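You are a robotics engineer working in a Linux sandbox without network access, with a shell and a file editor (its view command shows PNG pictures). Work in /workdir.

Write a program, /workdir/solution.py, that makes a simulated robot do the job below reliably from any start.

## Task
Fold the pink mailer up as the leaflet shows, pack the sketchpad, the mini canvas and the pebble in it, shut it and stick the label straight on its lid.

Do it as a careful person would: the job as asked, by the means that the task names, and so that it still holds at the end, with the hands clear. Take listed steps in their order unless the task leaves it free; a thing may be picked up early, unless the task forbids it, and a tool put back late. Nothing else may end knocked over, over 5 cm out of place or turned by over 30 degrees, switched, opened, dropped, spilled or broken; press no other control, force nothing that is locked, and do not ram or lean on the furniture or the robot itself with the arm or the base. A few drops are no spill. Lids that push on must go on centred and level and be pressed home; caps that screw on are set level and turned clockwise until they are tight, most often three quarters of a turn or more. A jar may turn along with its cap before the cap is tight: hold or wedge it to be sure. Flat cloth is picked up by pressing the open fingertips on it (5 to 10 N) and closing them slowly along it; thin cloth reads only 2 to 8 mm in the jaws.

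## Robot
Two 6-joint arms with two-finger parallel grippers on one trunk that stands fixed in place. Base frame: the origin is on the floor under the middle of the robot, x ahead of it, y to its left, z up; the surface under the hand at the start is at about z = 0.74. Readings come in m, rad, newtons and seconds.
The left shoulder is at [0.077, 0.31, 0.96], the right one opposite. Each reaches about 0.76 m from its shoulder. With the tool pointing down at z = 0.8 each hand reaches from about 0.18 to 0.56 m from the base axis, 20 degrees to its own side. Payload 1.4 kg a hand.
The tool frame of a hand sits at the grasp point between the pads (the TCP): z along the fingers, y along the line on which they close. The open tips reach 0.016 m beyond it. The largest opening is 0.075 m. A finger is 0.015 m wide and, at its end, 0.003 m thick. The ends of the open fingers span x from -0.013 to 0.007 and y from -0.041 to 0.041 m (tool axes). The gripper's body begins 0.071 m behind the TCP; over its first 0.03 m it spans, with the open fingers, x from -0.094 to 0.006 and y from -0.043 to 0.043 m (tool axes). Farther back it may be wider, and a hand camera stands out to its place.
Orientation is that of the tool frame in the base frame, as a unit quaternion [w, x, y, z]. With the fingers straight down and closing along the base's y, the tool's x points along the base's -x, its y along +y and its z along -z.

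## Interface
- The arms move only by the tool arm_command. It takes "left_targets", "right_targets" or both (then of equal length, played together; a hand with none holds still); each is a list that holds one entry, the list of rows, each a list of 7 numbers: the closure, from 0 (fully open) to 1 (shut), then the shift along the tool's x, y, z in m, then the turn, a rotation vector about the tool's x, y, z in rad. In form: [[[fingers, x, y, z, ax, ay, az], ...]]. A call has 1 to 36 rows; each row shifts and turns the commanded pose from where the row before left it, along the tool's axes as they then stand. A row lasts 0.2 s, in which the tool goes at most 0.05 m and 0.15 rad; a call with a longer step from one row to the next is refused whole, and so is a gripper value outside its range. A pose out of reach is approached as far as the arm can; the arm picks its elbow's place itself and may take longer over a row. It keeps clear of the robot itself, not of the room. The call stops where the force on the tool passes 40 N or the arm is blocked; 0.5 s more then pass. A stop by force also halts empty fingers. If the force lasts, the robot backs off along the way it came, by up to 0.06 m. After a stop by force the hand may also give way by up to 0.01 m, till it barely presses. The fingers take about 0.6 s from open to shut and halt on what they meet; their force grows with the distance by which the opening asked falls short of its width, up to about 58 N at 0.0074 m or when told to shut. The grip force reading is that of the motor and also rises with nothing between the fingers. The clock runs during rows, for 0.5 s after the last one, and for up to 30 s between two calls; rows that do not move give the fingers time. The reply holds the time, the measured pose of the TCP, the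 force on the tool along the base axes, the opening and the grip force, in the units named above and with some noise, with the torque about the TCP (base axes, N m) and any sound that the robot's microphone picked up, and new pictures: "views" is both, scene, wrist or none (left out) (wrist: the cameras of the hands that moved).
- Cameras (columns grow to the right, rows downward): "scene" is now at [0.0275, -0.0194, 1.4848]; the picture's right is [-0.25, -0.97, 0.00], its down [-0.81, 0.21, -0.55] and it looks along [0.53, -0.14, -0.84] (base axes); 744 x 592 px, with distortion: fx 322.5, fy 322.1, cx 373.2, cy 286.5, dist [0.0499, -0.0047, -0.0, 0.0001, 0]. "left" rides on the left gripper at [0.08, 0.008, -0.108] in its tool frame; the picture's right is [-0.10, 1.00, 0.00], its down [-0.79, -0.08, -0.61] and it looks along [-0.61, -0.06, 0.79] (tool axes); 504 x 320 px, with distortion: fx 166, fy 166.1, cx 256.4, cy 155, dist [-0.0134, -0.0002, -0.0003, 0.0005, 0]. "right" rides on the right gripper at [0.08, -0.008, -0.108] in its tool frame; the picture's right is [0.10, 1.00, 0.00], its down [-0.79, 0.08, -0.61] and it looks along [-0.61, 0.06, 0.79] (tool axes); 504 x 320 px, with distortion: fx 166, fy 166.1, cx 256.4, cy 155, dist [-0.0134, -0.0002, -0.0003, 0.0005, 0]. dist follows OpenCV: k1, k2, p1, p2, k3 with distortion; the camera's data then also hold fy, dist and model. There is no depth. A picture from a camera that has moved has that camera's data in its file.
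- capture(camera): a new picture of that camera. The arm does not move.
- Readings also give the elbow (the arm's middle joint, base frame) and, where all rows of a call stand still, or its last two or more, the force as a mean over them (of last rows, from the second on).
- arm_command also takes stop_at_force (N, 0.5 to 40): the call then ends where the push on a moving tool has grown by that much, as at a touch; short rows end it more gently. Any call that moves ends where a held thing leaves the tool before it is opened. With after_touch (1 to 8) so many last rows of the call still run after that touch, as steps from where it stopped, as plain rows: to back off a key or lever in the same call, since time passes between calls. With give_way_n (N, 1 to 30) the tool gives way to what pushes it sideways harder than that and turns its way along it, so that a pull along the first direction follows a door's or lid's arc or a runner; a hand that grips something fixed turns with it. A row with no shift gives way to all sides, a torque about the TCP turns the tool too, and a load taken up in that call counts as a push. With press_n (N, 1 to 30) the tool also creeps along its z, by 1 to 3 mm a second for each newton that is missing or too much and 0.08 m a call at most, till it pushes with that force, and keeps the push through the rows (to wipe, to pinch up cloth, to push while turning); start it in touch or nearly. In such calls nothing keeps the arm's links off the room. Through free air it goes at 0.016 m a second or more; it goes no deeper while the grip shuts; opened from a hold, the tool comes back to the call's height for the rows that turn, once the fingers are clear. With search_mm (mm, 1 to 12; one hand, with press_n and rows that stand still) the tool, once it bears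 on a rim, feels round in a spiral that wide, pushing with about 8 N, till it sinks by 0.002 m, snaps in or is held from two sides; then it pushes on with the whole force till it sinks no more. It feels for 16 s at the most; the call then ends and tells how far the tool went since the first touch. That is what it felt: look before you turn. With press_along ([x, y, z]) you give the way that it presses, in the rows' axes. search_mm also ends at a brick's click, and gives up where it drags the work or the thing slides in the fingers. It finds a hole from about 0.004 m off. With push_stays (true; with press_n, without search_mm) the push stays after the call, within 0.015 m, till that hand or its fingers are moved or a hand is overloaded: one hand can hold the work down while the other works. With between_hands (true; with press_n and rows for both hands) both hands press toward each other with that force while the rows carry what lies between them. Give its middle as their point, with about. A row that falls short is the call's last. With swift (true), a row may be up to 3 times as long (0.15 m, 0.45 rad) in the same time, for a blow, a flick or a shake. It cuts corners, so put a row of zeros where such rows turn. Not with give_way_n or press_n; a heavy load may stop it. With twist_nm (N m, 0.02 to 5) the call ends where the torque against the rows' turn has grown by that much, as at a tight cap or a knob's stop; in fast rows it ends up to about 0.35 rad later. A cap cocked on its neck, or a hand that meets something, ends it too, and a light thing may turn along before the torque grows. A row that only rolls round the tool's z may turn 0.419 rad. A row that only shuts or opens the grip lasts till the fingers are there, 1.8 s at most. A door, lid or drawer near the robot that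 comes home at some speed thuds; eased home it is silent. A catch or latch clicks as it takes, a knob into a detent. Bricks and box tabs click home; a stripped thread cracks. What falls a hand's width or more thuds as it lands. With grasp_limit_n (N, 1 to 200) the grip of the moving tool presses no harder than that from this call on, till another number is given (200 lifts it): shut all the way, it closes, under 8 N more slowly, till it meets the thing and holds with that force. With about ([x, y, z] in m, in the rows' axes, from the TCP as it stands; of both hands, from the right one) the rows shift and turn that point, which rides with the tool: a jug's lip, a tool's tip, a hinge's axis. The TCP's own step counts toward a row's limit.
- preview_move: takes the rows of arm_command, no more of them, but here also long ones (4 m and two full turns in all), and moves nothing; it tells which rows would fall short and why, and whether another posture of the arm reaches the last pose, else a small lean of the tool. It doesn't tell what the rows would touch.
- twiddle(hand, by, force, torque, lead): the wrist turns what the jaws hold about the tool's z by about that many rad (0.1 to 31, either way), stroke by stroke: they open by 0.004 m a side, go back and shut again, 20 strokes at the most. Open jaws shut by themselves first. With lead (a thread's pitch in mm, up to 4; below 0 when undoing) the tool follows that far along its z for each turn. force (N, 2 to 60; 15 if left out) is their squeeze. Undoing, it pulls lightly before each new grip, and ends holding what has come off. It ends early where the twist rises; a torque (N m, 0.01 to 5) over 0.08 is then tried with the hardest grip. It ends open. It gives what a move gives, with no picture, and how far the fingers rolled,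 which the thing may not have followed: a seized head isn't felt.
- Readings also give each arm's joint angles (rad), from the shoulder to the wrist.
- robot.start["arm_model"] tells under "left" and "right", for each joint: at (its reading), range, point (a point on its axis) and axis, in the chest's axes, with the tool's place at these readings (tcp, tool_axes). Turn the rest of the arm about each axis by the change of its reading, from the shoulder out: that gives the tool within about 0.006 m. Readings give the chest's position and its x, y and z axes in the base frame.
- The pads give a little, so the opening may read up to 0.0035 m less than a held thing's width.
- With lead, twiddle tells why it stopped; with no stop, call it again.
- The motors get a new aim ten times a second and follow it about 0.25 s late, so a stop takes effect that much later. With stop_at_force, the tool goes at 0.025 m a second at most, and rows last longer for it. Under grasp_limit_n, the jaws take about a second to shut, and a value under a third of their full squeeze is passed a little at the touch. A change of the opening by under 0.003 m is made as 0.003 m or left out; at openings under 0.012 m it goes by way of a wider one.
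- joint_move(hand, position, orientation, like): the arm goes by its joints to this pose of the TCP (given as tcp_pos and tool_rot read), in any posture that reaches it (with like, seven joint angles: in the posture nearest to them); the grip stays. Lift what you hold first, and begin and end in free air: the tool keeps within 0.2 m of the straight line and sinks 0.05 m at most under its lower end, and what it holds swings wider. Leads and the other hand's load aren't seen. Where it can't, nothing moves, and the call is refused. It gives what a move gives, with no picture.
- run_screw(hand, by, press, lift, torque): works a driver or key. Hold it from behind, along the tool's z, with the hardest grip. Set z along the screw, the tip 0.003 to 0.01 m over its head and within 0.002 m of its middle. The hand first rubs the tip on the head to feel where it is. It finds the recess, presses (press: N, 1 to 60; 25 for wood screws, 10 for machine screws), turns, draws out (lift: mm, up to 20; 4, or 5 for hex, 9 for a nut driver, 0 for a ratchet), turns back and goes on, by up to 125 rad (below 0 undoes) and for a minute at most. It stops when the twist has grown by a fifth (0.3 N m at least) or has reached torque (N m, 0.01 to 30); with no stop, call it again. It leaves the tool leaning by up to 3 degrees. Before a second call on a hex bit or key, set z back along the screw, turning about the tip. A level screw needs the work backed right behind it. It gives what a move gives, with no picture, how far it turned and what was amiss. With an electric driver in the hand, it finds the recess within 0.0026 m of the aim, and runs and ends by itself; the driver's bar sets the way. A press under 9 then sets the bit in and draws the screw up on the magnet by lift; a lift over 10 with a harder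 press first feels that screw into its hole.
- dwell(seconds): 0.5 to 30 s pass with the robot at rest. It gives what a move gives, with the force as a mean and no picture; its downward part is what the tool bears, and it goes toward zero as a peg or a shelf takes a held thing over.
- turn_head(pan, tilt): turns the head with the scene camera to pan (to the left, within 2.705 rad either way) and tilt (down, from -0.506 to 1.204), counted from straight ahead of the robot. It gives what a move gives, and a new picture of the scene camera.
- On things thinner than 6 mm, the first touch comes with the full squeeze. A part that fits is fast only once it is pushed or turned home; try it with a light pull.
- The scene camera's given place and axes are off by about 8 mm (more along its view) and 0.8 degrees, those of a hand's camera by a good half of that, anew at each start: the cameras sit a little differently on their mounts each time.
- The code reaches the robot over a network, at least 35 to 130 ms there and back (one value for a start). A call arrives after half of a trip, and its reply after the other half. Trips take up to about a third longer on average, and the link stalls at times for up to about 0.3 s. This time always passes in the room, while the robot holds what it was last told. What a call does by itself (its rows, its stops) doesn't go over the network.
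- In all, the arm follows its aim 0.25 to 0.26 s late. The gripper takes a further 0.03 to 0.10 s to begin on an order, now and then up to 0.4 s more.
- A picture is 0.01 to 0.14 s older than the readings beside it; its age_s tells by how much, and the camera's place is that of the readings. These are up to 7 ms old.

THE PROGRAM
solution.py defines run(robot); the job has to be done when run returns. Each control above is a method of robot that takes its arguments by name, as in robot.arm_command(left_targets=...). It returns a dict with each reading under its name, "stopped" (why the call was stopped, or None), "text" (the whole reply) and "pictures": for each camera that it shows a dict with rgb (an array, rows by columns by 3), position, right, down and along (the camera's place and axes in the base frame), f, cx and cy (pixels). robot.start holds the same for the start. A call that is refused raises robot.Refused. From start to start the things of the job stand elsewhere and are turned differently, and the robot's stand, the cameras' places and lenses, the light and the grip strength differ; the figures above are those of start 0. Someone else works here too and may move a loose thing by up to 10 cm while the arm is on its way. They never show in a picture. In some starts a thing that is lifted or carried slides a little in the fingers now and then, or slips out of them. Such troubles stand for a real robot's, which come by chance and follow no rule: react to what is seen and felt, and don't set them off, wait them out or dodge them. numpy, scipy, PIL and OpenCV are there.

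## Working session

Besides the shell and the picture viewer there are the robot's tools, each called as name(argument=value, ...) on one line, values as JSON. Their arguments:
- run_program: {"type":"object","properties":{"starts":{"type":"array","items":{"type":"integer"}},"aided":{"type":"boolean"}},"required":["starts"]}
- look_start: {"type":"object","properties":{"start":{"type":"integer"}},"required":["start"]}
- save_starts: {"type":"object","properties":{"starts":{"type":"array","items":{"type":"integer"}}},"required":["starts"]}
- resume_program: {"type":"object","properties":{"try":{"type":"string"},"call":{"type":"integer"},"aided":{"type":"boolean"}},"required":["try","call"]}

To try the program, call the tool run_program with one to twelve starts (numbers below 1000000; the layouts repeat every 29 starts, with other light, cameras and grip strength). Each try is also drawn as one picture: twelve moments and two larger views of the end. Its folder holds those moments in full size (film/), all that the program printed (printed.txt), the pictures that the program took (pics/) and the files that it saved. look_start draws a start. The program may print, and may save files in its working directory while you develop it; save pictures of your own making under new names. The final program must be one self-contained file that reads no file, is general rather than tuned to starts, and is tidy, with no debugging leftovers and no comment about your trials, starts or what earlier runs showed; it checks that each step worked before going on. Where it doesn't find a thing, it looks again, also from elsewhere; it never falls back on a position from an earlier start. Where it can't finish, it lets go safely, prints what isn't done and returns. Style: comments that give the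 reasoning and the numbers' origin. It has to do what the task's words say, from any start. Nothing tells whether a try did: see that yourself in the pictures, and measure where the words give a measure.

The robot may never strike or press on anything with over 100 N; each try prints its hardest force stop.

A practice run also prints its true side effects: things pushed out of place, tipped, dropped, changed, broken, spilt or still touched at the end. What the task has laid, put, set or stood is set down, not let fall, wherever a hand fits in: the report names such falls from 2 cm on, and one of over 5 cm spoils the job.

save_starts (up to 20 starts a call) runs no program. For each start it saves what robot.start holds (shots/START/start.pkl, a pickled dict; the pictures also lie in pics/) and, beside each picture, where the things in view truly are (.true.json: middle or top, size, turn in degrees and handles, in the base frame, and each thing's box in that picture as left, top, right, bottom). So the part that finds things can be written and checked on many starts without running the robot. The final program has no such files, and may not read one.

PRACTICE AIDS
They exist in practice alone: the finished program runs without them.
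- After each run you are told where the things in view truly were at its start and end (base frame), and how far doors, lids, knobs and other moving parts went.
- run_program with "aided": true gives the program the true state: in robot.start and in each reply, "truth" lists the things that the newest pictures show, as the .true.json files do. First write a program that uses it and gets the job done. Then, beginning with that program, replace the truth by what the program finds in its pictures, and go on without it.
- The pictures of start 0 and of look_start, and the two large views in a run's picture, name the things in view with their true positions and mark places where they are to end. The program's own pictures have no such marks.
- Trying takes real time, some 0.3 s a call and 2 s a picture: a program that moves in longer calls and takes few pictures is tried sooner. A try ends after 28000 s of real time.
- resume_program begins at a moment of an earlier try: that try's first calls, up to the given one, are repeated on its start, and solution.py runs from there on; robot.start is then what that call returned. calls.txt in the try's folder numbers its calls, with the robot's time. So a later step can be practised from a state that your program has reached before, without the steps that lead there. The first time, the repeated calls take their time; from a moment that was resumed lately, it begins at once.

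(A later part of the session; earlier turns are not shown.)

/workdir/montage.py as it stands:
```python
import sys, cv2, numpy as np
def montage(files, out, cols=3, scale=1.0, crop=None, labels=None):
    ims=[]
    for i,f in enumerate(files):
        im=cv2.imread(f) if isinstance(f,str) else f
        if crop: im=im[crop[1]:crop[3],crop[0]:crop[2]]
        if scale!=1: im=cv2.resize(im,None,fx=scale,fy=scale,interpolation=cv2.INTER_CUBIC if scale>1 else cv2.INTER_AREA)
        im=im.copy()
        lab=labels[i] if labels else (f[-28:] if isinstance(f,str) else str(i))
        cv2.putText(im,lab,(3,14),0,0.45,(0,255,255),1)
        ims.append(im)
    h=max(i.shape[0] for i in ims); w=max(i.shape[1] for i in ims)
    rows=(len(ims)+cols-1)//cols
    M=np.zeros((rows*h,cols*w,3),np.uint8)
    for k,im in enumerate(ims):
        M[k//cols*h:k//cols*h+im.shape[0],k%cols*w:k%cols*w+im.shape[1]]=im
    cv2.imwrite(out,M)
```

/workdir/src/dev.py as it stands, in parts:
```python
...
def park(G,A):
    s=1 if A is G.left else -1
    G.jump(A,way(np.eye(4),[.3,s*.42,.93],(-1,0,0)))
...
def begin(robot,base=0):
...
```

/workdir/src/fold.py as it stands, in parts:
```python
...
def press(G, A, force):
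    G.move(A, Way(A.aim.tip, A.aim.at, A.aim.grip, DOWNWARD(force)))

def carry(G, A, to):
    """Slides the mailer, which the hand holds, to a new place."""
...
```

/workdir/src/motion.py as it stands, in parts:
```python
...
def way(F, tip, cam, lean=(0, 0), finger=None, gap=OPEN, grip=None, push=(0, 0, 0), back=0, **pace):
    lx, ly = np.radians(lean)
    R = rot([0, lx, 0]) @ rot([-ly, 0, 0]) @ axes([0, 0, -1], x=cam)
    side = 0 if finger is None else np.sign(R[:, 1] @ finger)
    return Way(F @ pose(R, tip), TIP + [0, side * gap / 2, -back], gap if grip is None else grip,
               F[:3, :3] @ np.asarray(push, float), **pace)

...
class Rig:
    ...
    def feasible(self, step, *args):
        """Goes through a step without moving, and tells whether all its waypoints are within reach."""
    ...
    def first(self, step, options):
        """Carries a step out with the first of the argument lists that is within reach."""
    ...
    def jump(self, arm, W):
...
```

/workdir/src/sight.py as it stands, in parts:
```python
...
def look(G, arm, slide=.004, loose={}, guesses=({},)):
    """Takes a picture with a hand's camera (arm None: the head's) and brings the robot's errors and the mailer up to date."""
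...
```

```bash
cd /workdir && cat src/shut.py exp.py src/dev.py mk.sh d.sh dry.py lab.py lg.sh last.py
```

```text
def on_lid(lid, along, depth=0):
    """(Y, Z) of the point so far along the lid from its hinge and so deep on its inner side."""
    return np.array([.059 - along * sin(lid) - depth * cos(lid), .064 + along * cos(lid) - depth * sin(lid)])

def on_wing(s, lid, wing, along, r, off):
    return np.r_[s * (.082 + r * cos(wing) + off * sin(wing)), on_lid(lid, along, r * sin(wing) - off * cos(wing))]

def on_tuck(lid, tuck, r, off=0):
    return on_lid(lid, .1151 + r * cos(tuck) + off * sin(tuck), r * sin(tuck) - off * cos(tuck))

def glance(G, A, s, lean):
    """Looks at the box from beside its lid."""
    G.jump(A, way(G.box.frame, [s * .17, .04, .15], FRONT, (s * lean, 0)))
    look(G, A, .006, loose={'lid': 3, 'tuck': 6, ('wing', -s): 6})

def fold_wing(G, A, s, lean, pitch=0):
    box = G.box
    def W(wing, off=.005, r=.04, force=0, up=0, lid=0, **k):
        return way(box.frame, on_wing(s, box.angle['lid'] + lid, wing, .048 + up, r, off), FRONT,
                   (s * lean, np.interp(wing, (20, 90), (pitch, -18))), gap=0,
                   push=force * np.array([-s * sin(wing), -cos(wing), 0]), **k)
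    glance(G, A, s, lean)
    G.move(A, W(0, .025, .085, up=.03), W(0, .022, speed=.1),
           *[W(a, force=3, lid=np.interp(a, (0, 30, 90), (0, 6, 0)), speed=.07) for a in range(0, 127, 14)], W(126, force=5, wait=1))
    G.say('wing', A.side)
    G.move(A, W(95), W(60, .008), W(50, .03, up=.03), W(40, .05, .06, up=.06))
    box.angle['wing', s] = 62
    look(G, A, .004, loose={'lid': 3, ('wing', s): 10}, guesses=[{('wing', s): a} for a in (62, 35, 0)])

def fold_tuck(G, A, s, slant, last):
    box = G.box
    def W(lid, tuck, gap=0, back=0, **k):
        F = box.frame @ pose(rot([np.radians(lid + tuck), 0, 0]), [s * .056, *on_tuck(lid, tuck, .02)])
        return Way(F @ pose(axes([-s * cos(slant), 0, -sin(slant)], x=[0, 0, -1])), TIP + [0, 0, back], gap, **k)
    glance(G, A, s, 45)
    lid = box.angle['lid']
    G.jump(A, W(lid, 0, back=.11))
    G.move(A, W(lid, 0, .05, .09, wait=1), squeeze=200)
    G.move(A, W(lid, 0, .045, .04, wait=1))
    G.move(A, trimmed(G, A, W(lid, 0, .045, speed=.1)))
    G.clasp(A, 0)
    G.move(A, *[W(lid - 6 * u, last * u, turn=.55) for u in np.linspace(0, 1, 7)[1:]])
    G.say('tuck', A.side)
    rest = rest_after(last)
    G.move(A, W(lid, (rest + last) / 2), W(lid, rest), W(lid, rest, .03), W(lid, rest, .03, .1))
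    G.say('tuck rest', A.side)
    box.angle['tuck'] = rest

def at_corner(box, s, lid, lean, out=0, force=0, free=0, up=0, **k):
    """One fingertip behind the lid and the other against the wing, the hand leaning outwards."""
    q = on_wing(s, lid, 106, .078, .038, .006) + [s * out, 0, up]
    line, along = unit(np.r_[s * .008, on_lid(lid, 0, .04) - on_lid(lid, 0)]), np.r_[0, on_lid(lid, 1) - on_lid(lid, 0)]
    R = axes(-along * cos(lean) - np.cross(along, line) * s * sin(lean), y=-s * line)
    gap = .0405 + free
    return Way(box.frame @ pose(R, q - line * gap / 2), TIP, gap, box.frame[:3, :3] @ [-s * force, 0, 0], **k)

def lower_lid(G, lean):
    box = G.box
    both = lambda lid, *a, **k: [at_corner(box, s, lid, lean, *a, **k) for s in (-1, 1)]
    for A, w in zip(G.arms, both(box.angle['lid'], .075, free=.015)):
        G.jump(A, w)
    G.together(both(box.angle['lid'], .07, free=.015))
    for A in G.arms:
        look(G, A, .005, loose={'lid': 3, 'tuck': 6, ('wing', -1): 6, ('wing', 1): 6})
    lid = box.angle['lid']
    G.together(both(lid, .045, free=.012), both(lid, .028, free=.01), both(lid, .014, 2, free=.008), both(lid, force=4.5))
    G.say('pinched', 'left', 'right')
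    G.together(*[both(a, force=4.5) for a in np.linspace(lid, 40, 4)[1:]])
    G.say('forty', 'left', 'right')
    G.together(both(48, force=4), both(56, force=3))
    G.say('in', 'left', 'right')
    G.together(both(54, .012), both(50, .025, free=.012, up=.005), both(40, .07, free=.015, up=.02))
    G.say('free', 'left', 'right')
    box.angle.update({'lid': 42, ('wing', -1): 88, ('wing', 1): 88})

def pack(G, A, name, turn, pitch, X, Y, off=0):
    place, width = G.items[name]
    def W(F, up, gap, **k):
        return way(F, [0, -off, .0035 + .005 * sin(pitch) + up], FRONT, (0, -pitch), gap=gap, **k)
    F = on_table(*place[:2], place[2] + turn) @ pose(p=[0, 0, .006])
    slot = lambda: G.box.frame @ pose(p=[X, Y, CARD])
    G.jump(A, W(F, .1, OPEN))
    G.move(A, W(F, .03, width + .02), W(F, .022, width + .02, speed=.08, wait=1), squeeze=200)
    G.move(A, trimmed(G, A, W(F, 0, width + .02, speed=.04)))
    G.clasp(A, 0, 15)
    G.move(A, W(F, .03, 0, speed=.1), W(F, .14, 0))
    if not G.rehearsing and not G.robot.fake and A.opening < .04: return print("missed")
    G.jump(A, W(slot(), .11, 0))
    G.move(A, W(slot(), .09, 0, wait=1))
    look(G, A, .008, loose={'lid': 5})
    G.move(A, W(slot(), .075, 0, wait=1))
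    G.move(A, trimmed(G, A, W(slot(), .026, 0, speed=.08)), W(slot(), 0, 0, speed=.04, push=DOWNWARD(2)))
    G.clasp(A, width + .007)
    G.move(A, W(slot(), .03, width + .007, speed=.08), W(slot(), .11, width + .007))
    G.say('packed', A.side)
    if not G.rehearsing: print(name, f3(apply(inv(G.robot.mailer()), G.robot.tr[name]['centre'])), G.robot.tr[name]['yaw'] - G.box.place[2])

def brace(G, A, s, lean):
    """Both fingertips press on a side wall's top, clear of the lid's way."""
    W = lambda up, out=0, **k: way(G.box.frame, [s * (.093 + out), 0, .069 + up], (-s, 0, 0), (s * lean, 0), gap=.06, **k)
    G.jump(A, W(.05, .04))
    G.move(A, W(.015, .005, wait=1))
    G.move(A, trimmed(G, A, W(0, speed=.04)), trimmed(G, A, W(0, push=DOWNWARD(12))))
    return lambda: G.move(A, W(.002), W(.02, .01), W(.07, .05))

def push_tuck(G, A, X, cam, pitch):
    box = G.box
    def W(lid, tuck, r=.048, off=0, behind=.034, **k):
        p, q = np.r_[X, on_lid(lid, .1151 - behind, -.002 - off)], np.r_[X, on_tuck(lid, tuck, r, .002 + off)]
        return pair(box.frame, p, q, (cam, 0, 0), (pitch, 0, 0), **k)
    lifted = lambda w, up: Way(pose(p=[0, 0, up]) @ w.tip, w.at, w.grip, wait=1)
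    lid, tuck = box.angle['lid'], box.angle['tuck']
    G.jump(A, lifted(W(lid, tuck), .07))
    G.move(A, lifted(W(lid, tuck), .04), squeeze=200)
    look(G, A, .008, loose={'lid': 8, 'tuck': 8})
    lid, tuck = box.angle['lid'], box.angle['tuck']
    G.move(A, lifted(W(lid, tuck), .012), W(lid, tuck, speed=.06), W(48, 85, speed=.05), W(52, 116, speed=.05, push=(0, 2, -1), share=.5, wait=1))
    G.say('bent', A.side)
    G.move(A, W(66, 116, .04, speed=.04, push=(0, 1, -2), share=.5, wait=1))
    G.say('entered', A.side)
    V = lambda lid, slope, up=0, gap=.07, **k: pair(box.frame, np.r_[X, on_lid(lid, .085, -.002 - up)], np.r_[X, on_lid(lid, .085, -.002 - up) - polar(gap, slope)],
                                                     (cam, 0, 0), (pitch, 0, 0), **k)
    G.move(A, V(69, 25, push=DOWNWARD(2), speed=.04), V(80, 12, push=DOWNWARD(3), speed=.05), V(90, 5, push=DOWNWARD(4), speed=.04), V(90, 5, push=DOWNWARD(10), wait=1))
    G.say('shut', A.side)
    G.move(A, V(90, 5, .005), V(90, 5, .07))
    G.say('left', A.side)
    box.angle.update({'lid': 90, 'tuck': 90})
@guarded
def run(robot):
    G=begin(robot); L,R=G.arms; G.quiet=True
    if G.robot.fake: G.box.place[:]=(.432,-.136,-91)
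    look(G,None,.005)
    for A,s in ((L,-1),(R,1)):
        for cam,lean in (((0,-1,0),(s*30,-10)),((s,0,0),(s*10,-30)),((-s,-1,0),(s*30,-30))):
            w=way(G.box.frame,[s*.12,-.05,.15],cam,lean)
            if G.feasible(lambda G:G.jump(A,w)): G.jump(A,w); look(G,A,.0005)
        park(G,A)
    G.first(hold_side,[(L,-1,-.02,p,(.385,-.11,-130)) for p in (-25,-32,-40)])(); park(G,L)
    def item(n,w):
        G.robot.angles('scene'); t=G.robot.tr; G.items={n:((*t[n]['centre'][:2],t[n]['yaw']),w)}; return n
    n=item('sketchpad',.052); G.first(pack,[(L,n,a,30,-.034,.006) for a in (0,180)])
    n=item('mini canvas',.05); G.first(pack,[(L,n,a,35,.033,.028,.008) for a in (0,90,180,270)])
    n=item('pebble',.052); G.first(pack,[(L,n,a,17,.033,-.023) for a in range(150,360,30)])
    if not G.robot.fake and G.robot.tr[n]['centre'][1]>0: park(G,L); n=item('pebble',.052); G.first(pack,[(L,n,a,17,.033,-.023) for a in range(180,500,30)])
    park(G,L); G.mark('packed')
    let=G.first(hold_side,[(L,-1,-.02,p,(.39,-.14,-118)) for p in (-25,-32,-40)])
    G.first(fold_wing,[(R,1,a) for a in (45,30,50)])
    park(G,R); let(); park(G,L); G.mark('wing1')
    let=G.first(hold_side,[(R,1,-.025,p,(.44,-.18,-80)) for p in (-35,-32)])
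    G.first(fold_tuck,[(L,-1,sl,a) for a in (122,115,108) for sl in (0,10)])
    park(G,L); carry(G,R,(.41,-.14,-75)); press(G,R,8)
    G.first(fold_wing,[(L,-1,a) for a in (50,45)])
    park(G,L); carry(G,R,(.40,-.08,-92)); let(); park(G,R); G.mark('wings')
    G.first(lower_lid,[(a,) for a in (38,45,30,22)])
    park(G,L); park(G,R); G.mark('lowered')
    let=G.first(brace,[(R,1,a) for a in (25,40)])
    G.first(push_tuck,[(L,-.025,-1,-a) for a in (20,35)])
    park(G,L); let(); park(G,R); G.say('end')
import pickle
_LOG=open('log.txt','w')
def print(*a):
    _LOG.write(' '.join(str(x) for x in a)+'\n'); _LOG.flush()
import time
_T0=time.time()
def f3(v, k=1000): return '[' + ' '.join('%.0f' % (k * x) for x in v) + ']'
_TR=open('trace.pkl','wb')
BULK=np.array([[x,y,z] for x in (-.094,.006) for y in (-.043,.043) for z in (-.071,-.101)]+[[x,y,z] for x in (.06,.1) for y in (-.025,.025) for z in (-.09,-.125)])
def trace(rig,a):
    o=rig.left if a is rig.right else rig.right; aim=a.aim.tcp
    pickle.dump(dict(side=a.side,t=rig.reply['t'],cmd=a.cmd,aim=aim,T=a.T,q=a.q,qa=a.q_aim,F=a.force,M=rig.reply[a.side+'_moment'],push=a.aim.push,lead=a.lead),_TR); _TR.flush()
    low=apply(aim,BULK)[:,2].min(); tip=apply(a.T,a.aim.at); M=rig.robot.mailer() if 'pink mailer' in rig.robot.tr else np.eye(4); R=M[:3,:3].T
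    snd=[l for l in rig.reply['text'].split('\n') if not l.startswith(('t:','left_','right_','chest','head','left joints','right joints'))]
    print(' .%d'%rig.robot.n,a.side[0],f3(apply(inv(M),tip)),'e',f3(R@(tip-a.aim.tip[:3,3])),f3(R@rotvec(a.T[:3,:3]@aim[:3,:3].T),57.3),'F',f3(R@a.force,1),'g%.1f/%.0f'%(a.opening*1000,a.squeeze),'LOW %.3f'%low if low<.748 else '',' '.join(snd)[:150])
class Rec:
    """Logs every call and reply (without pixels)."""
    def __init__(S,robot):
        S._r=robot; S.start=robot.start; S.Refused=robot.Refused; S._f=open('rec.pkl','wb'); S.tr={}; S.n=0; S._log('start',{},robot.start)
        S.fake=type(robot).__name__=='Fake'
    def _log(S,n,k,r):
        d={a:b for a,b in r.items() if a!='pictures'}
        d['pictures']={c:{a:b for a,b in p.items() if a!='rgb'} for c,p in r.get('pictures',{}).items()}
        for t in r.get('truth') or []: S.tr[t['name']]=t
        S.fresh={TRUE[t['name'][12:]] for t in r.get('truth') or [] if t['name'][12:] in TRUE}
        pickle.dump((n,k,d),S._f); S._f.flush()
    def __getattr__(S,n):
        f=getattr(S._r,n)
        def g(**k):
            r=f(**k); S.n+=1; S._log(n,k,r); return r
        return g
    def mailer(S):
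        m=S.tr['pink mailer']; return pose(rot([0,0,math.radians(m['yaw'])]),[m['centre'][0],m['centre'][1],0.74])
    def angles(S,*cams):
        o={}
        for c in cams or ('scene',):
            for t in S.capture(camera=c).get('truth',[]):
                if 'now' in t: o[''.join(w[0] for w in t['name'][12:].split()).upper()]=round(t['now'])
                if t['name']=='pink mailer': o['m']='%s/%s/%s'%(f3(t['centre']),t['yaw'],t['tilt'])
        return ' '.join('%s=%s'%kv for kv in sorted(o.items()) if kv[1]!=0)
DOWN = axes([0,0,-1], x=[-1,0,0])

def _say(G,txt,*cams):
    if not G.rehearsing: print(txt,' '.join(w for w in G.robot.angles(*cams).split(' ') if not(G.quiet and re.match(r'(BW|FW|.[BF]E|.[IO]W|.WT)=',w))))
Rig.say=_say; Rig.quiet=False
def park(G,A):
    s=1 if A is G.left else -1
    G.jump(A,way(np.eye(4),[.3,s*.42,.93],(-1,0,0)))
_G=[]
def guarded(f):
    def run(robot):
        try: f(robot)
        except Unreachable as e: print('STOP',e)
        if _G: _G[0].mark('end')
        print('real %.0f'%(time.time()-_T0))
    return run
def lift_off(G,A,h=.18):
    d=A.T[:3,:3].T@[0,0,h/5]
    if not G.robot.fake: G.note(G.robot.arm_command(**{A.side+'_targets':[[[float(np.clip(1-A.opening/OPEN,0,1)),*d.tolist(),0,0,0]]*5]}))

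TRUE={'front wall':'front','back wall':'back','lid':'lid','tuck flap':'tuck'}
for _w,_s in(('left',-1),('right',1)):
    for _a,_b in {'front ear':'front ear','back ear':'back ear','outer wall':'outer','wall top':'top','inner wall':'inner','lid wing':'wing'}.items(): TRUE[_w+' '+_a]=(_b,_s)
def short(n): return n if isinstance(n,str) else 'LR'[n[1]>0]+''.join(w[0] for w in n[0].split())
def true_angles(G): return {TRUE[k[12:]]:t['now'] for k,t in G.robot.tr.items() if k[12:] in TRUE and 'now' in t}
def mount_of(start,side):
    if start.get('t',0)==0 and side in start['pictures']: return inv(read_pose(start,side))@View(start['pictures'][side]).pose
    return np.array(MOUNTS[side])
def trace_look(G,arm,view,fit,loose,good,d9):
    ta=true_angles(G); m=G.robot.tr.get('pink mailer'); b=G.box
    d='' if m is None else 'dm[%.0f %.0f %.0f]'%((b.place[0]-m['centre'][0])*1000,(b.place[1]-m['centre'][1])*1000,b.place[2]-m['yaw'])
    fresh=G.robot.fresh
    print('look%d'%G.robot.n,'s' if arm is None else arm.side[0],'' if good else 'BAD','%d/%d'%(fit.hits,fit.misses),d,'d'+f3(d9[:3])+f3(d9[3:6],57.3)+f3(d9[6:]*[1,1,.001]),'' if arm is None else 'q'+f3(arm.motors.at-arm.chain.at,573),
          ' '.join('%s=%.0f'%(short(n),b.angle[n])+('(%.0f)'%ta[n] if n in fresh else '') for n in NAMES[1:] if n in loose or (n in fresh and abs(ta[n]-b.angle[n])>5)))
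    im=cv2.resize(view.rgb[...,::-1].astype(np.uint8),None,fx=1.5,fy=1.5,interpolation=cv2.INTER_CUBIC)
    if fit.info:
        for p,h,ms in zip(*fit.info[1:]): cv2.circle(im,tuple(np.round(((p+.5)*1.5-.5)*16).astype(int).tolist()),16,(0,255,255) if h else (0,0,255) if ms else (255,0,0),-1,cv2.LINE_AA,4)
    cv2.imwrite('look%03d.jpg'%G.robot.n,im)
def from_truth(G,**angles):
    G.robot.angles('scene'); m=G.robot.tr['pink mailer']; G.box=Mailer(*m['centre'][:2],m['yaw'])
    for k,v in angles.items():
        for n in NAMES:
            if short(n)==k or short(n)[1:]==k: G.box.angle[n]=v
    if not G.robot.fake: G.box.angle.update(true_angles(G))
MOUNTS={'left': [[-0.09759, -0.78486, -0.61194, 0.08115], [0.99523, -0.07753, -0.05929, 0.00749], [-0.00091, -0.6148, 0.78868, -0.10753], [0.0, 0.0, 0.0, 1.0]], 'right': [[0.0964, -0.78617, -0.61044, 0.08009], [0.99534, 0.07689, 0.05815, -0.00848], [0.00122, -0.61321, 0.78992, -0.10788], [0.0, 0.0, 0.0, 1.0]]}
STATE=None
_MK=open('marks.pkl','wb')
def _mark(G,name):
    if G.rehearsing: return
    n=G.robot.n+G.robot.base
    arms=[{k:(vars(v) if k=='aim' else v) for k,v in vars(a).items() if k not in('chain','motors')}|dict(_at=a.chain.at,_T0=a.chain.T0) for a in G.arms]
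    extra={k:v for k,v in vars(G).items() if k not in('robot','reply','left','right','arms','box','rehearsing')}
    pickle.dump(dict(name=name,n=n,arms=arms,box=vars(G.box),extra=extra,tr=G.robot.tr),_MK); _MK.flush(); print('MARK',name,n)
Rig.mark=_mark
def begin(robot,base=0):
    robot=Rec(robot); robot.base=STATE['n'] if STATE else base
    if STATE and robot.fake:
        for d in STATE['arms']:
            f=robot._r; f.T[d['side']]=d['cmd']@inv(d.get('error',np.eye(4))); f.q[d['side']]=f.ch[d['side']].ik(f.T[d['side']],d['q'])[0]
    G=Rig(robot); _G.append(G)
    if STATE:
        for a,d in zip(G.arms,STATE['arms']):
            d=dict(d); E=d.pop('error',None); vars(a).update(d); a.aim=Way(None,TIP,0); vars(a.aim).update(d['aim']); a.grip=d.get('grip',a.aim.grip)
            if E is None: a.chain.at,a.chain.T0=d['_at'],d['_T0']
            else: a.cmd=a.cmd@inv(E); a.T=a.T@inv(E); a.aim.tip=a.aim.tcp@inv(E)@pose(p=a.aim.at)
        G.box=Mailer(0,0,0); vars(G.box).update(STATE['box']); vars(G).update(STATE['extra']); robot.tr=dict(STATE['tr'],**({} if robot.fake else robot.tr))
    return G
#!/bin/bash
# development build; optional argument RUN:mark embeds that checkpoint
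cd /workdir
cat src/kin.py src/motion.py src/model.py src/sight.py src/dev.py src/fold.py src/shut.py exp.py > solution.py
[ $# = 1 ] && python3 - "$1" <<'P'
import sys,glob,pickle,base64
r,name=sys.argv[1].split(':'); run=glob.glob('runs/%s_*'%r)[0]; f=open(run+'/marks.pkl','rb'); got=None
while True:
    try: m=pickle.load(f)
    except EOFError: break
    if m['name']==name: got=m
open('solution.py','a').write('\nimport base64\nSTATE=pickle.loads(base64.b64decode(%r))\n'%base64.b64encode(pickle.dumps(got)).decode())
print('resume',run[5:],'call',got['n'])
P
python3 -m py_compile solution.py && echo built
#!/bin/bash
cd /workdir; for s in "$@"; do echo "dry $s"; python3 dry.py $s 2>&1 | grep -E "FAIL|tight|BODY|ARMS|Error|Unreach|line" | cut -c1-150| head -${N:-6}; grep LOW log.txt | cut -c1-120 | head -3; done
"""Kinematics-only stand-in for the robot: checks reach of a program offline."""
import sys, pickle, json, numpy as np
exec(open('src/kin.py').read())
def truth(i):
    t={}
    for c in ['scene','left','right']:
        for x in json.load(open(f'shots/{i}/pics/000_{c}.true.json'))['things']: t[x['name']]=x
    import os
    if os.environ.get('MAILER'):
        x,y,a=map(float,os.environ['MAILER'].split(',')); t['pink mailer']['centre'][:2]=[x,y]; t['pink mailer']['yaw']=a
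    return list(t.values())
RAD=np.array([.05,.05,.06,.05,.04,.063,.044,.047,.047,.05,.022,.03,.006])
RADB=np.array([.063,.044,.047,.047,.009,-.002,.018,-.01])
def spheres(ch,q):
    T,p,a=ch.fk(q,True); sh,el,wr,yw=p[1],p[2],p[3],p[4]
    return np.array([sh+(el-sh)*u for u in (.3,.6)]+[el]+[el+(wr-el)*u for u in (.33,.66)]+[wr,apply(T,[-.044,0,-.166]),yw]+list(apply(T,[[-.044,0,-.125],[-.044,0,-.085],[.08,0,-.108],[-.022,0,-.04],[-.003,0,0]])))
def arm_gap(ch,q):
    A,B=spheres(ch['left'],q['left']),spheres(ch['right'],q['right'])
    return (np.linalg.norm(A[:,None]-B[None],axis=2)-RAD[:,None]-RAD[None]).min()
def body_gap(ch,q):
    P=spheres(ch,q)[5:]; P[:,1]=-abs(P[:,1]); lo=np.array([-1,-.461,.847]); hi=np.array([.201,.461,.86])
    d1=np.linalg.norm(np.maximum(0,np.maximum(lo-P,P-hi)),axis=1)
    d2=np.hypot(np.maximum(0,np.hypot(P[:,0]-.06,P[:,1]+.3)-.086),np.maximum(0,np.maximum(.88-P[:,2],P[:,2]-.938)))
    return (np.minimum(np.minimum(d1,d2),np.hypot(P[:,0],P[:,1])-.08)-RADB).min()
class Fake:
    class Refused(Exception): pass
    def __init__(S,i,verbose=True):
        S.start=pickle.load(open(f'shots/{i}/start.pkl','rb')); S.start['truth']=truth(i); r=S.start
        chest = pose(np.array(r['chest axes']).T, r['chest position'])
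        S.ch={s:Chain(r['arm_model'][s],chest) for s in ('left','right')}
        S.q={s:S.ch[s].at.copy() for s in S.ch}; S.T={s:S.ch[s].fk(S.q[s]) for s in S.ch}
        S.n=0; S.v=verbose; S.g={'left':0,'right':0}
    def reply(S,stopped=None):
        r=dict(S.start); r['stopped']=stopped; r['text']=''; r['t']=S.n
        for s in S.ch:
            x,y,z,w=Rot.from_matrix(S.T[s][:3,:3]).as_quat()
            r[s+'_tcp_pos']=S.T[s][:3,3].tolist(); r[s+'_tool_rot']=[w,x,y,z]
            r[s+'_joint angles']=np.insert(S.q[s],2,0).tolist()
        return r
    def arm_command(S,left_targets=None,right_targets=None,stop_at_force=None,**k):
        S.n+=1; stopped=None
        for s,rows in (('left',left_targets),('right',right_targets)):
            if not rows: continue
            worst=0; margin=9; cb=ca=9
            for row in rows[0]:
                S.T[s]=S.T[s]@pose(rot(row[4:]),row[1:4])
                S.q[s],e=S.ch[s].ik(S.T[s],S.q[s]); worst=max(worst,e)
                m=np.minimum(S.q[s]-S.ch[s].lim[:,0],S.ch[s].lim[:,1]-S.q[s]); margin=min(margin,m.min())
                o=0.0375*(1-row[0])
                if stop_at_force and apply(S.T[s],[[0,o,.016],[0,-o,.016]])[:,2].min()<0.741: stopped='force'; break
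                cb=min(cb,body_gap(S.ch[s],S.q[s])); ca=min(ca,arm_gap(S.ch,S.q))
            _,pts,_=S.ch[s].fk(S.q[s],True)
            if S.v: sys.stdout.write('%d %s tcp %s q %s wrist %s %s\n'%(S.n,s[0],np.round(S.T[s][:3,3],3),np.round(S.q[s],2),np.round(pts[3],2),'FAIL %.3f'%worst if worst>1e-3 else ('tight' if margin<.1 else '')+(' BODY %.3f'%cb if cb<.015 else '')+(' ARMS %.3f'%ca if ca<.015 else '')))
        return S.reply(stopped)
    def joint_move(S,hand,position,orientation,like=None):
        w,x,y,z=orientation; S.T[hand]=pose(Rot.from_quat([x,y,z,w]).as_matrix(),position); S.q[hand]=S.ch[hand].ik(S.T[hand],np.array(like)[Chain.USED])[0]; S.n+=1
        return S.reply()
    def capture(S,**k): return S.reply()
    def dwell(S,**k): return S.reply()
    def turn_head(S,**k): return S.reply()
    def preview_move(S,**k): return S.reply()
if __name__=='__main__':
    g={}; exec(open('solution.py').read(),g); g['run'](Fake(int(sys.argv[1])))
"""offline helpers: pictures of aided runs with their truth"""
import glob,json,pickle,re,sys,time
for f in ('kin','motion','model','sight'): exec(open(f'/workdir/src/{f}.py').read())
from montage import montage
np.set_printoptions(precision=1,suppress=True,linewidth=150)
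TRUE={'front wall':'front','back wall':'back','lid':'lid','tuck flap':'tuck'}
for w,s in(('left',-1),('right',1)):
    for a,b in {'front ear':'front ear','back ear':'back ear','outer wall':'outer','wall top':'top','inner wall':'inner','lid wing':'wing'}.items(): TRUE[w+' '+a]=(b,s)
def load(run):
    f=open(run+'/rec.pkl','rb'); o=[]
    while True:
        try: o.append(pickle.load(f))
        except EOFError: return o
def pic(fn):
    c=json.load(open(fn.replace('.png','.json'))); c['rgb']=cv2.imread(fn)[...,::-1].copy(); return c
def shots(run,ang=None):
    """yields (file, camera, reply, mailer truth, angles, which angles are fresh)"""
    files=sorted(glob.glob(run+'/pics/*.png')); ang=np.zeros(len(NAMES)) if ang is None else ang; m=None
    js=[json.load(open(f.replace('.png','.json'))) for f in files]; used=set()
    last={}
    for n,k,r in load(run):
        last.update(r); r=dict(last,truth=r.get('truth'),pictures=r['pictures'])
        fresh=np.zeros(len(NAMES),bool)
        for t in r.get('truth') or []:
            if t['name']=='pink mailer': m=t
            if 'now' in t and t['name'][12:] in TRUE: i=NAMES.index(TRUE[t['name'][12:]]); ang[i]=t['now']; fresh[i]=True
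        for c,p in r['pictures'].items():
            for f,j in zip(files,js):
                if f not in used and f.endswith(c+'.png') and np.allclose(j['position'],p['position'],atol=2e-4) and abs(j.get('age_s',0)-p.get('age_s',j.get('age_s',0)))<2e-3:
                    used.add(f); yield f,c,r,m,ang.copy(),fresh; break
def overlay(v,info,z=2):
    im=cv2.resize(v.rgb[...,::-1].astype(np.uint8),None,fx=z,fy=z,interpolation=cv2.INTER_CUBIC)
    if info is not None:
        for p,h in zip(info[1],info[2]): cv2.circle(im,tuple(np.round(((p+.5)*z-.5)*16).astype(int)),20,(0,255,255) if h else (255,0,0),-1,cv2.LINE_AA,4)
    return im
def mount(run,c):
    r=load(run)[0][2]; p=r['pictures'].get(c)
    if p is None: return mount(glob.glob('/workdir/runs/027_'+run.split('_')[-1])[0],c)
    return inv(read_pose(r,c))@pose(axes(p['along'],x=p['right']),p['position'])
#!/bin/bash
# lg.sh [N]: the newest run's log without the per-move lines; lg.sh A B: per-move lines of calls A..B
cd /workdir; r=${R:-$(ls -d runs/*|tail -1)}
if [ $# = 2 ]; then awk -v a=$1 -v b=$2 '/^ \./{n=substr($1,2)+0} n>=a&&n<=b' $r/log.txt | cut -c1-${W:-130}
else grep -v '^ \.' $r/log.txt | cut -c1-${W:-150} | tail -n ${1:-200}; fi
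"""last.py N [cols] [scale] [filter]: montage of the newest run's last N pictures"""
import sys,glob,os
from montage import montage
a=sys.argv[1:]+[None]*4; r=os.environ.get('R') or sorted(glob.glob('runs/*'))[-1]
f=[x for x in sorted(glob.glob(r+'/pics/*.png')) if (a[3] or '') in x]
montage(f[-int(a[0]):],'m1.png',int(a[1] or 2),float(a[2] or 1))
```

```bash
cd /workdir && cp exp.py exp_051.py && cat > exp.py <<'E'
@guarded
def run(robot):
    G=begin(robot); L,R=G.arms; G.quiet=True
    if G.robot.fake: G.box.place[:]=(.432,-.136,-91)
    look(G,None,.005)
    for A,s in ((L,-1),(R,1)):
        for cam,lean in (((0,-1,0),(s*30,-10)),((s,0,0),(s*10,-30)),((-s,-1,0),(s*30,-30))):
            w=way(G.box.frame,[s*.12,-.05,.15],cam,lean)
            if G.feasible(lambda G:G.jump(A,w)): G.jump(A,w); look(G,A,.0005)
        park(G,A)
    G.mark('calibrated')
    let=G.first(hold_side,[(L,-1,-.02,p,(.39,-.14,-118)) for p in (-25,-32,-40)])
    G.first(fold_wing,[(R,1,a) for a in (45,30,50)])
    park(G,R); let(); park(G,L); G.mark('wing1')
    let=G.first(hold_side,[(R,1,-.025,p,(.44,-.18,-80)) for p in (-35,-32)])
    G.first(fold_tuck,[(L,-1,sl,a) for a in (122,115,108) for sl in (0,10)])
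    park(G,L); carry(G,R,(.41,-.14,-75)); press(G,R,8)
    G.first(fold_wing,[(L,-1,a) for a in (50,45)])
    park(G,L); carry(G,R,(.40,-.08,-92)); let(); park(G,R); G.mark('wings')
    G.first(lower_lid,[(a,) for a in (38,45,30,22)])
    park(G,L); park(G,R); G.mark('lowered')
    let=G.first(brace,[(R,1,a) for a in (25,40)])
    G.first(push_tuck,[(L,-.025,-1,-a) for a in (20,35)])
    park(G,L); let(); park(G,R); G.say('end')
E
./mk.sh 049:box; timeout 200 ./d.sh 7; grep -v '^ \.' log.txt | grep -v ' m='
```

```text
resume 049_start7 call 263
built
dry 7
23 r tcp [ 0.316 -0.209  0.789] q [0.53 0.15 2.57 0.08 2.08 0.93] wrist [ 0.24 -0.19  1.02]  BODY 0.005
24 r tcp [ 0.323 -0.205  0.798] q [0.53 0.13 2.56 0.09 2.08 0.93] wrist [ 0.25 -0.19  1.03]  BODY 0.014
33 l tcp [ 0.482 -0.095  0.908] q [ 0.59  0.96  1.94 -1.33  0.77 -2.02] wrist [0.35 0.1  0.89] tight
44 r tcp [ 0.317 -0.168  0.794] q [ 0.6   0.12  2.62 -0.11  1.93  0.55] wrist [ 0.23 -0.19  1.02]  BODY 0.012
MARK calibrated 271
hold_side ['left', -1, -0.02, -25, (0.39, -0.14, -118)]
fold_wing ['right', 1, 45]
MARK wing1 284
hold_side ['right', 1, -0.025, -35, (0.44, -0.18, -80)]
fold_tuck ['left', -1, 0, 122]
fold_wing ['left', -1, 50]
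MARK wings 313
lower_lid [38]
MARK lowered 330
brace ['right', 1, 25]
  no [-0.025, -1, -20] left hand: [ 0.412 -0.056  0.956]
push_tuck ['left', -0.025, -1, -35]
MARK end 347
real 2
```

resume_program(try="049_start7", call=263, aided=true)

```text
start 7: the program ran to its end; ended at 576 s after 101 calls; force stops 0; side effects: none; picture: runs/052_start7/film.png
truly, at the start (base frame, m): pink mailer middle [0.429, -0.146, 0.741], turned -77.0 degrees; sketchpad middle [0.447, 0.382, 0.754], turned -40.0 degrees; pink mailer inside top [0.433, -0.145, 0.743], turned -77.0 degrees; mini canvas middle [0.537, 0.363, 0.754], turned -124.0 degrees; pebble middle [0.487, 0.3, 0.755], turned 52.0 degrees; label middle [0.614, 0.251, 0.821], turned -128.0 degrees; pink mailer left front ear middle [0.316, -0.053, 0.741], turned to -0.0 degrees (shut 90.0, open 0.0); pink mailer left wall top middle [0.394, 0.01, 0.741], turned to 0.0 degrees (shut 90.0, open 0.0); pink mailer left inner wall middle [0.386, 0.043, 0.741], turned to 0.0 degrees (shut 90.0, open 0.0); pink mailer left outer wall middle [0.401, -0.024, 0.741], turned to -0.0 degrees (shut 90.0, open 0.0); pink mailer front wall middle [0.341, -0.166, 0.741], turned to 0.0 degrees (shut 90.0, open 0.0); pink mailer left back ear middle [0.49, -0.013, 0.741], turned to 0.0 degrees (shut 90.0, open 0.0); pink mailer back wall middle [0.518, -0.126, 0.741], turned to -0.0 degrees (shut 90.0, open 0.0); pink mailer right front ear middle [0.368, -0.279, 0.741], turned to -0.0 degrees (shut 90.0, open 0.0); pink mailer left lid wing middle [0.581, -0.003, 0.741], turned to 0.0 degrees (shut 90.0, open 0.0); pink mailer right outer wall middle [0.457, -0.268, 0.741], turned to -0.0 degrees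 (shut 90.0, open 0.0)
truly, at the end (base frame, m): pink mailer middle [0.293, -0.15, 0.741], turned -112.0 degrees; sketchpad middle [0.447, 0.382, 0.754], turned -40.0 degrees; pink mailer inside top [0.297, -0.151, 0.743], turned -112.0 degrees; mini canvas middle [0.537, 0.363, 0.754], turned -124.0 degrees; pebble middle [0.487, 0.3, 0.755], turned 52.0 degrees; label middle [0.614, 0.251, 0.821], turned -128.0 degrees; pink mailer right lid wing middle [0.29, -0.25, 0.862], turned to 59.2 degrees (shut 90.0, open 0.0); pink mailer right wall top middle [0.259, -0.233, 0.804], turned to 90.8 degrees (shut 90.0, open 0.0); pink mailer right outer wall middle [0.258, -0.237, 0.773], turned to 89.6 degrees (shut 90.0, open 0.0); pink mailer right inner wall middle [0.261, -0.23, 0.773], turned to 88.6 degrees (shut 90.0, open 0.0); pink mailer tuck flap middle [0.32, -0.161, 0.934], turned to 55.2 degrees (shut 90.0, open 0.0); folded white t-shirt middle [0.437, -0.57, 0.771], turned -89.0 degrees; pink mailer lid middle [0.344, -0.171, 0.862], turned to 1.6 degrees (shut 90.0, open 0.0); pink mailer right front ear middle [0.229, -0.221, 0.772], turned to 89.5 degrees (shut 90.0, open 0.0); folded teal t-shirt middle [0.447, -0.565, 0.75], turned -91.0 degrees; pink mailer back wall middle [0.347, -0.172, 0.773], turned to 91.0 degrees (shut 90.0, open 0.0)
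truly, parts that move: pink mailer left front ear turns from 90 (shut) to 0 (open) degrees: -0 at the start, -0 to 90 on the way, 89.5 at the end; pink mailer left wall top turns from 90 (shut) to 0 (open) degrees: 0 at the start, 0 to 87.6 on the way, 87.2 at the end; pink mailer left inner wall turns from 90 (shut) to 0 (open) degrees: 0 at the start, 0 to 93.1 on the way, 92.2 at the end; pink mailer left outer wall turns from 90 (shut) to 0 (open) degrees: -0 at the start, -0 to 90.4 on the way, 89.6 at the end; pink mailer front wall turns from 90 (shut) to 0 (open) degrees: 0 at the start, 0 to 89.5 on the way, 89.5 at the end; pink mailer left back ear turns from 90 (shut) to 0 (open) degrees: 0 at the start, 0 to 89.9 on the way, 89.5 at the end; pink mailer back wall turns from 90 (shut) to 0 (open) degrees: -0 at the start, -0 to 91 on the way, 91 at the end; pink mailer right front ear turns from 90 (shut) to 0 (open) degrees: -0 at the start, -0 to 89.8 on the way, 89.5 at the end
```

```bash
cd /workdir; W=190 ./lg.sh
```

```text
look1 s  152/65 dm[-3 3 -0] d[1 -0 -1][-0 -0 0][2 4 -2]  
look3 l  176/42 dm[-7 -1 -0] d[4 9 0][-2 2 -2][-4 -3 0] q[-4 3 3 18 1 5] 
look5 l  107/64 dm[-10 -0 -0] d[3 -2 1][1 -0 1][-2 1 -0] q[-8 3 3 22 -4 -1] 
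look7 l  130/18 dm[-10 1 -1] d[0 2 -0][-0 -0 0][-0 1 -0] q[-9 2 4 23 -5 -2] 
look10 r  148/44 dm[-5 3 -0] d[2 4 -2][-1 -0 -2][5 2 0] q[3 -7 1 2 -7 -13] 
look12 r  114/36 dm[-3 4 -0] d[-4 -0 0][-0 -1 -0][2 1 0] q[6 -4 1 0 -9 -13] 
look14 r  126/38 dm[-2 4 0] d[-0 -0 -0][-0 -0 -0][1 0 0] q[5 -4 3 -4 -10 -16] 
MARK calibrated 278
hold_side ['left', -1, -0.02, -25, (0.39, -0.14, -118)]
look18 l  141/42 dm[-4 7 0] d[0 1 -2][0 0 -0][-2 3 0] q[-16 2 3 26 -4 -1] lid=1(0) tuck=-1(-1) Lw=-0(0)
fold_wing ['right', 1, 45]
look24 r  168/14 dm[-2 4 0] d[-0 -0 1][-0 -0 -0][2 -2 -0] q[8 -4 3 -5 -10 -17] lid=0 tuck=-0 Lw=-0(0)
wing L=-4 RLW=118 m=[401 -143 742]/-117.0/0
look28 r  124/24 dm[-8 1 -0] d[0 -0 0][-0 0 0][1 1 0] q[8 -4 3 -5 -10 -17] lid=2(-0) Rw=57(60)
MARK wing1 294
hold_side ['right', 1, -0.025, -35, (0.44, -0.18, -80)]
look34 r  144/49 dm[-3 7 1] d[1 1 1][0 0 -0][7 2 1] q[7 -3 3 -6 -13 -18] lid=2(0) tuck=-2(0) Rw=58(60)
fold_tuck ['left', -1, 0, 115]
look40 l  161/15 dm[-1 7 1] d[0 0 0][-0 -0 0][-0 -0 0] q[-17 2 3 26 -4 -1] lid=1(0) tuck=1 Rw=57(60)
tuck RLW=57 TF=110 m=[443 -184 742]/-82.0/0
tuck rest L=1 RLW=55 m=[442 -183 742]/-81.0/0
fold_wing ['left', -1, 50]
look55 l  96/9 dm[-1 7 2] d[-0 -0 0][-0 0 -0][-3 -1 -0] q[-16 2 3 26 -4 -0] lid=1(1) tuck=63 Rw=55(55)
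wing L=-4 LLW=132 TF=55 m=[412 -151 742]/-77.0/0
look59 l  69/11 dm[-1 8 2] d[0 1 0][-0 -0 0][1 -0 0] q[-17 1 3 26 -4 -1] lid=-1(-1) Lw=64(67)
MARK wings 327
lower_lid [38]
look68 l  77/14 dm[-7 5 1] d[-0 -0 0][0 0 -0][-6 -1 -1] q[-16 1 4 25 -4 -0] lid=-1(-1) tuck=61(55) Lw=66(67) Rw=55(52)
look69 r  85/11 dm[-4 9 1] d[-2 1 1][-0 0 -0][3 4 1] q[7 -2 3 -7 -13 -19] lid=-2(-1) tuck=56(55) Lw=66(67) Rw=52(52)
pinched L=1 LLW=68 RLW=60 TF=55 m=[359 -99 741]/-97.0/0
forty L=2 LLW=68 RLW=60 TF=55 m=[311 -100 741]/-119.0/0
in L=2 LLW=67 RLW=59 TF=55 m=[303 -97 741]/-123.0/0
free L=2 LLW=67 RLW=59 TF=55 m=[303 -97 741]/-123.0/0
MARK lowered 346
brace ['right', 1, 25]
push_tuck ['left', -0.025, -1, -35]
look89 l BAD 5/90 dm[98 21 32] d[0 -0 0][0 0 -0][3 -2 0] q[-17 2 4 24 -4 -1] lid=42(0) tuck=56(58) Lw=88(67) Rw=88(59)
bent L=5 LLW=48 RLW=59 TF=73 m=[302 -128 742]/-113.0/0
entered L=13 LLW=36 RLW=59 TF=72 m=[304 -142 741]/-113.0/0
shut L=2 LLW=59 RLW=59 m=[294 -148 741]/-112.0/0
left L=2 LLW=59 RLW=59 TF=55 m=[293 -150 742]/-112.0/0
end L=2 RLW=59 TF=55 m=[293 -150 741]/-112.0/0
MARK end 364
real 208
```

View /workdir/runs/052_start7/film.png

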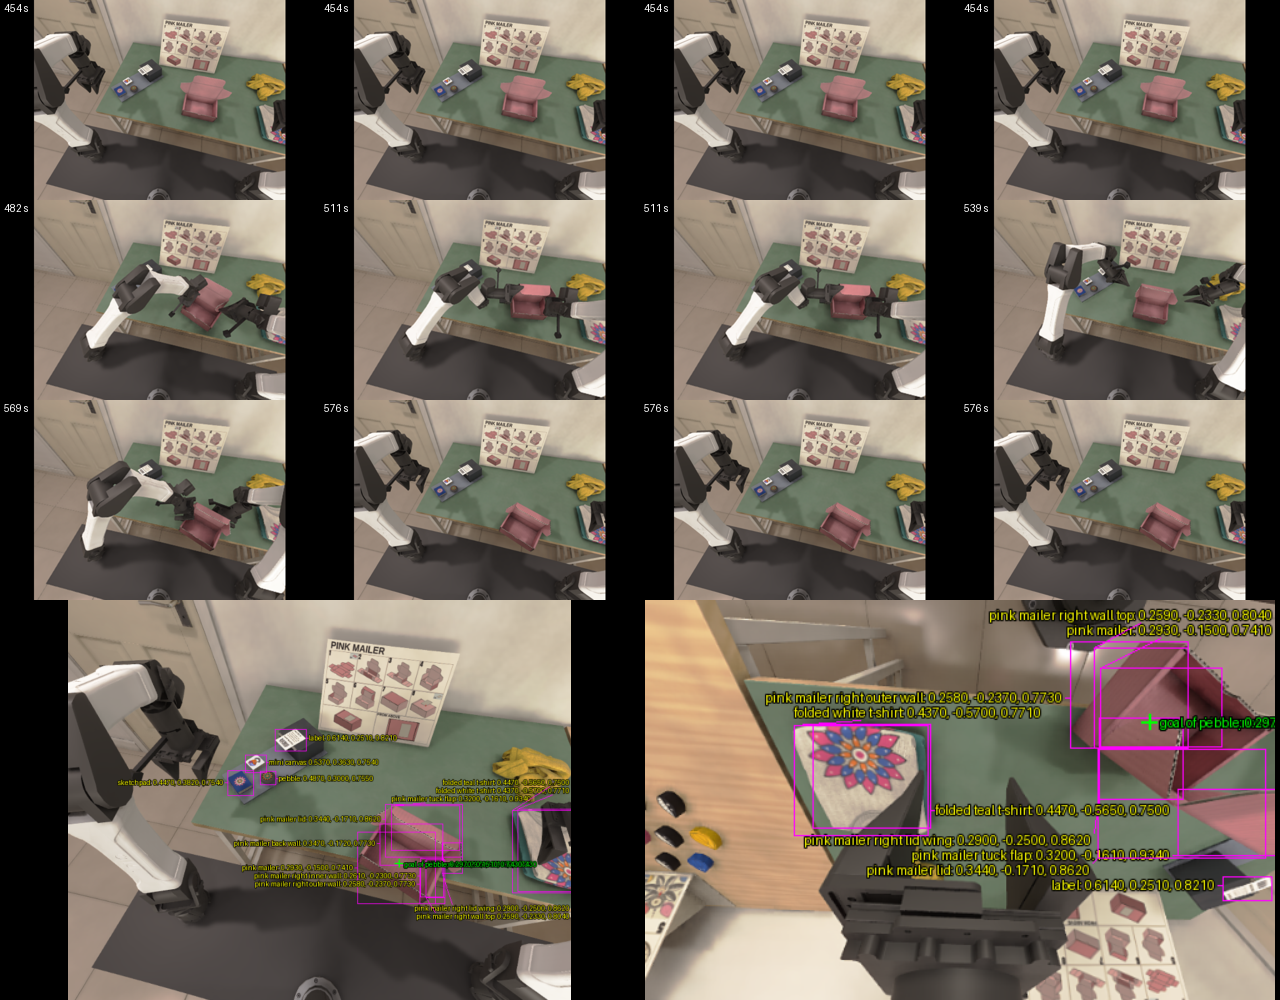

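```bash
cd /workdir && ./lg.sh 64 78; ls runs/052_start7/pics | tr '\n' ' '
```

```text
 .64 r [338 -94 190] e [-1 -1 0] [0 -0 0] F [-1 -1 0] g34.8/0  
MARK wings 327
lower_lid [38]
 .65 l [-155 45 145] e [-1 1 3] [1 0 0] F [0 -2 -1] g0.0/42  
 .66 r [140 50 144] e [1 -1 2] [1 -0 0] F [-0 -2 0] g34.8/0  
 .67 l [-150 45 142] e [-1 0 0] [0 -0 -0] F [-0 -2 1] g54.9/0  
 .67 r [133 51 144] e [-1 1 2] [0 0 -0] F [-0 2 0] g55.7/0  
look68 l  77/14 dm[-7 5 1] d[-0 -0 0][0 0 -0][-6 -1 -1] q[-16 1 4 25 -4 -0] lid=-1(-1) tuck=61(55) Lw=66(67) Rw=55(52)
look69 r  85/11 dm[-4 9 1] d[-2 1 1][-0 0 -0][3 4 1] q[7 -2 3 -7 -13 -19] lid=-2(-1) tuck=56(55) Lw=66(67) Rw=52(52)
 .70 l [-92 72 145] e [13 -1 3] [1 -2 -1] F [-0 1 0] g40.1/0  
 .70 r [26 84 148] e [-14 -5 6] [-1 3 0] F [-0 2 -0] g40.7/0  
pinched L=1 LLW=68 RLW=60 TF=55 m=[359 -99 741]/-97.0/0
 .73 l [-111 30 125] e [16 2 13] [2 -2 -3] F [-0 1 -1] g40.1/0  
 .73 r [-4 85 120] e [-7 -13 8] [-2 2 2] F [0 1 -0] g40.7/0  
forty L=2 LLW=68 RLW=60 TF=55 m=[311 -100 741]/-119.0/0
 .76 l [-113 18 98] e [11 0 5] [1 -1 -2] F [-1 0 -1] g40.1/0  
 .76 r [-3 85 94] e [-3 -12 2] [-1 1 2] F [1 -1 1] g40.7/0  
in L=2 LLW=67 RLW=59 TF=55 m=[303 -97 741]/-123.0/0
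315_scene.json 315_scene.png 316_scene.json 316_scene.png 318_left.json 318_left.png 320_left.json 320_left.png 322_left.json 322_left.png 325_right.json 325_right.png 327_right.json 327_right.png 329_right.json 329_right.png 333_left.json 333_left.png 339_right.json 339_right.png 342_right.json 342_right.png 344_right.json 344_right.png 350_right.json 350_right.png 356_left.json 356_left.png 364_left.json 364_left.png 366_left.json 366_left.png 372_left.json 372_left.png 374_left.json 374_left.png 376_left.json 376_left.png 386_left.json 386_left.png 387_right.json 387_right.png 389_left.json 389_left.png 390_right.json 390_right.png 392_left.json 392_left.png 393_right.json 393_right.png 395_left.json 395_left.png 396_right.json 396_right.png 398_left.json 398_left.png 399_right.json 399_right.png 407_left.json 407_left.png 409_left.json 409_left.png 411_left.json 411_left.png 414_left.json 414_left.png 416_left.json 416_left.png 420_scene.json 420_scene.png 
```

```bash
cd /workdir && python3 -c "
from montage import montage
r='runs/052_start7/pics/'
montage([r+x+'.png' for x in ('386_left','387_right','389_left','390_right')],'m1.png',2,1.2)"
```

```text
(no output)
```

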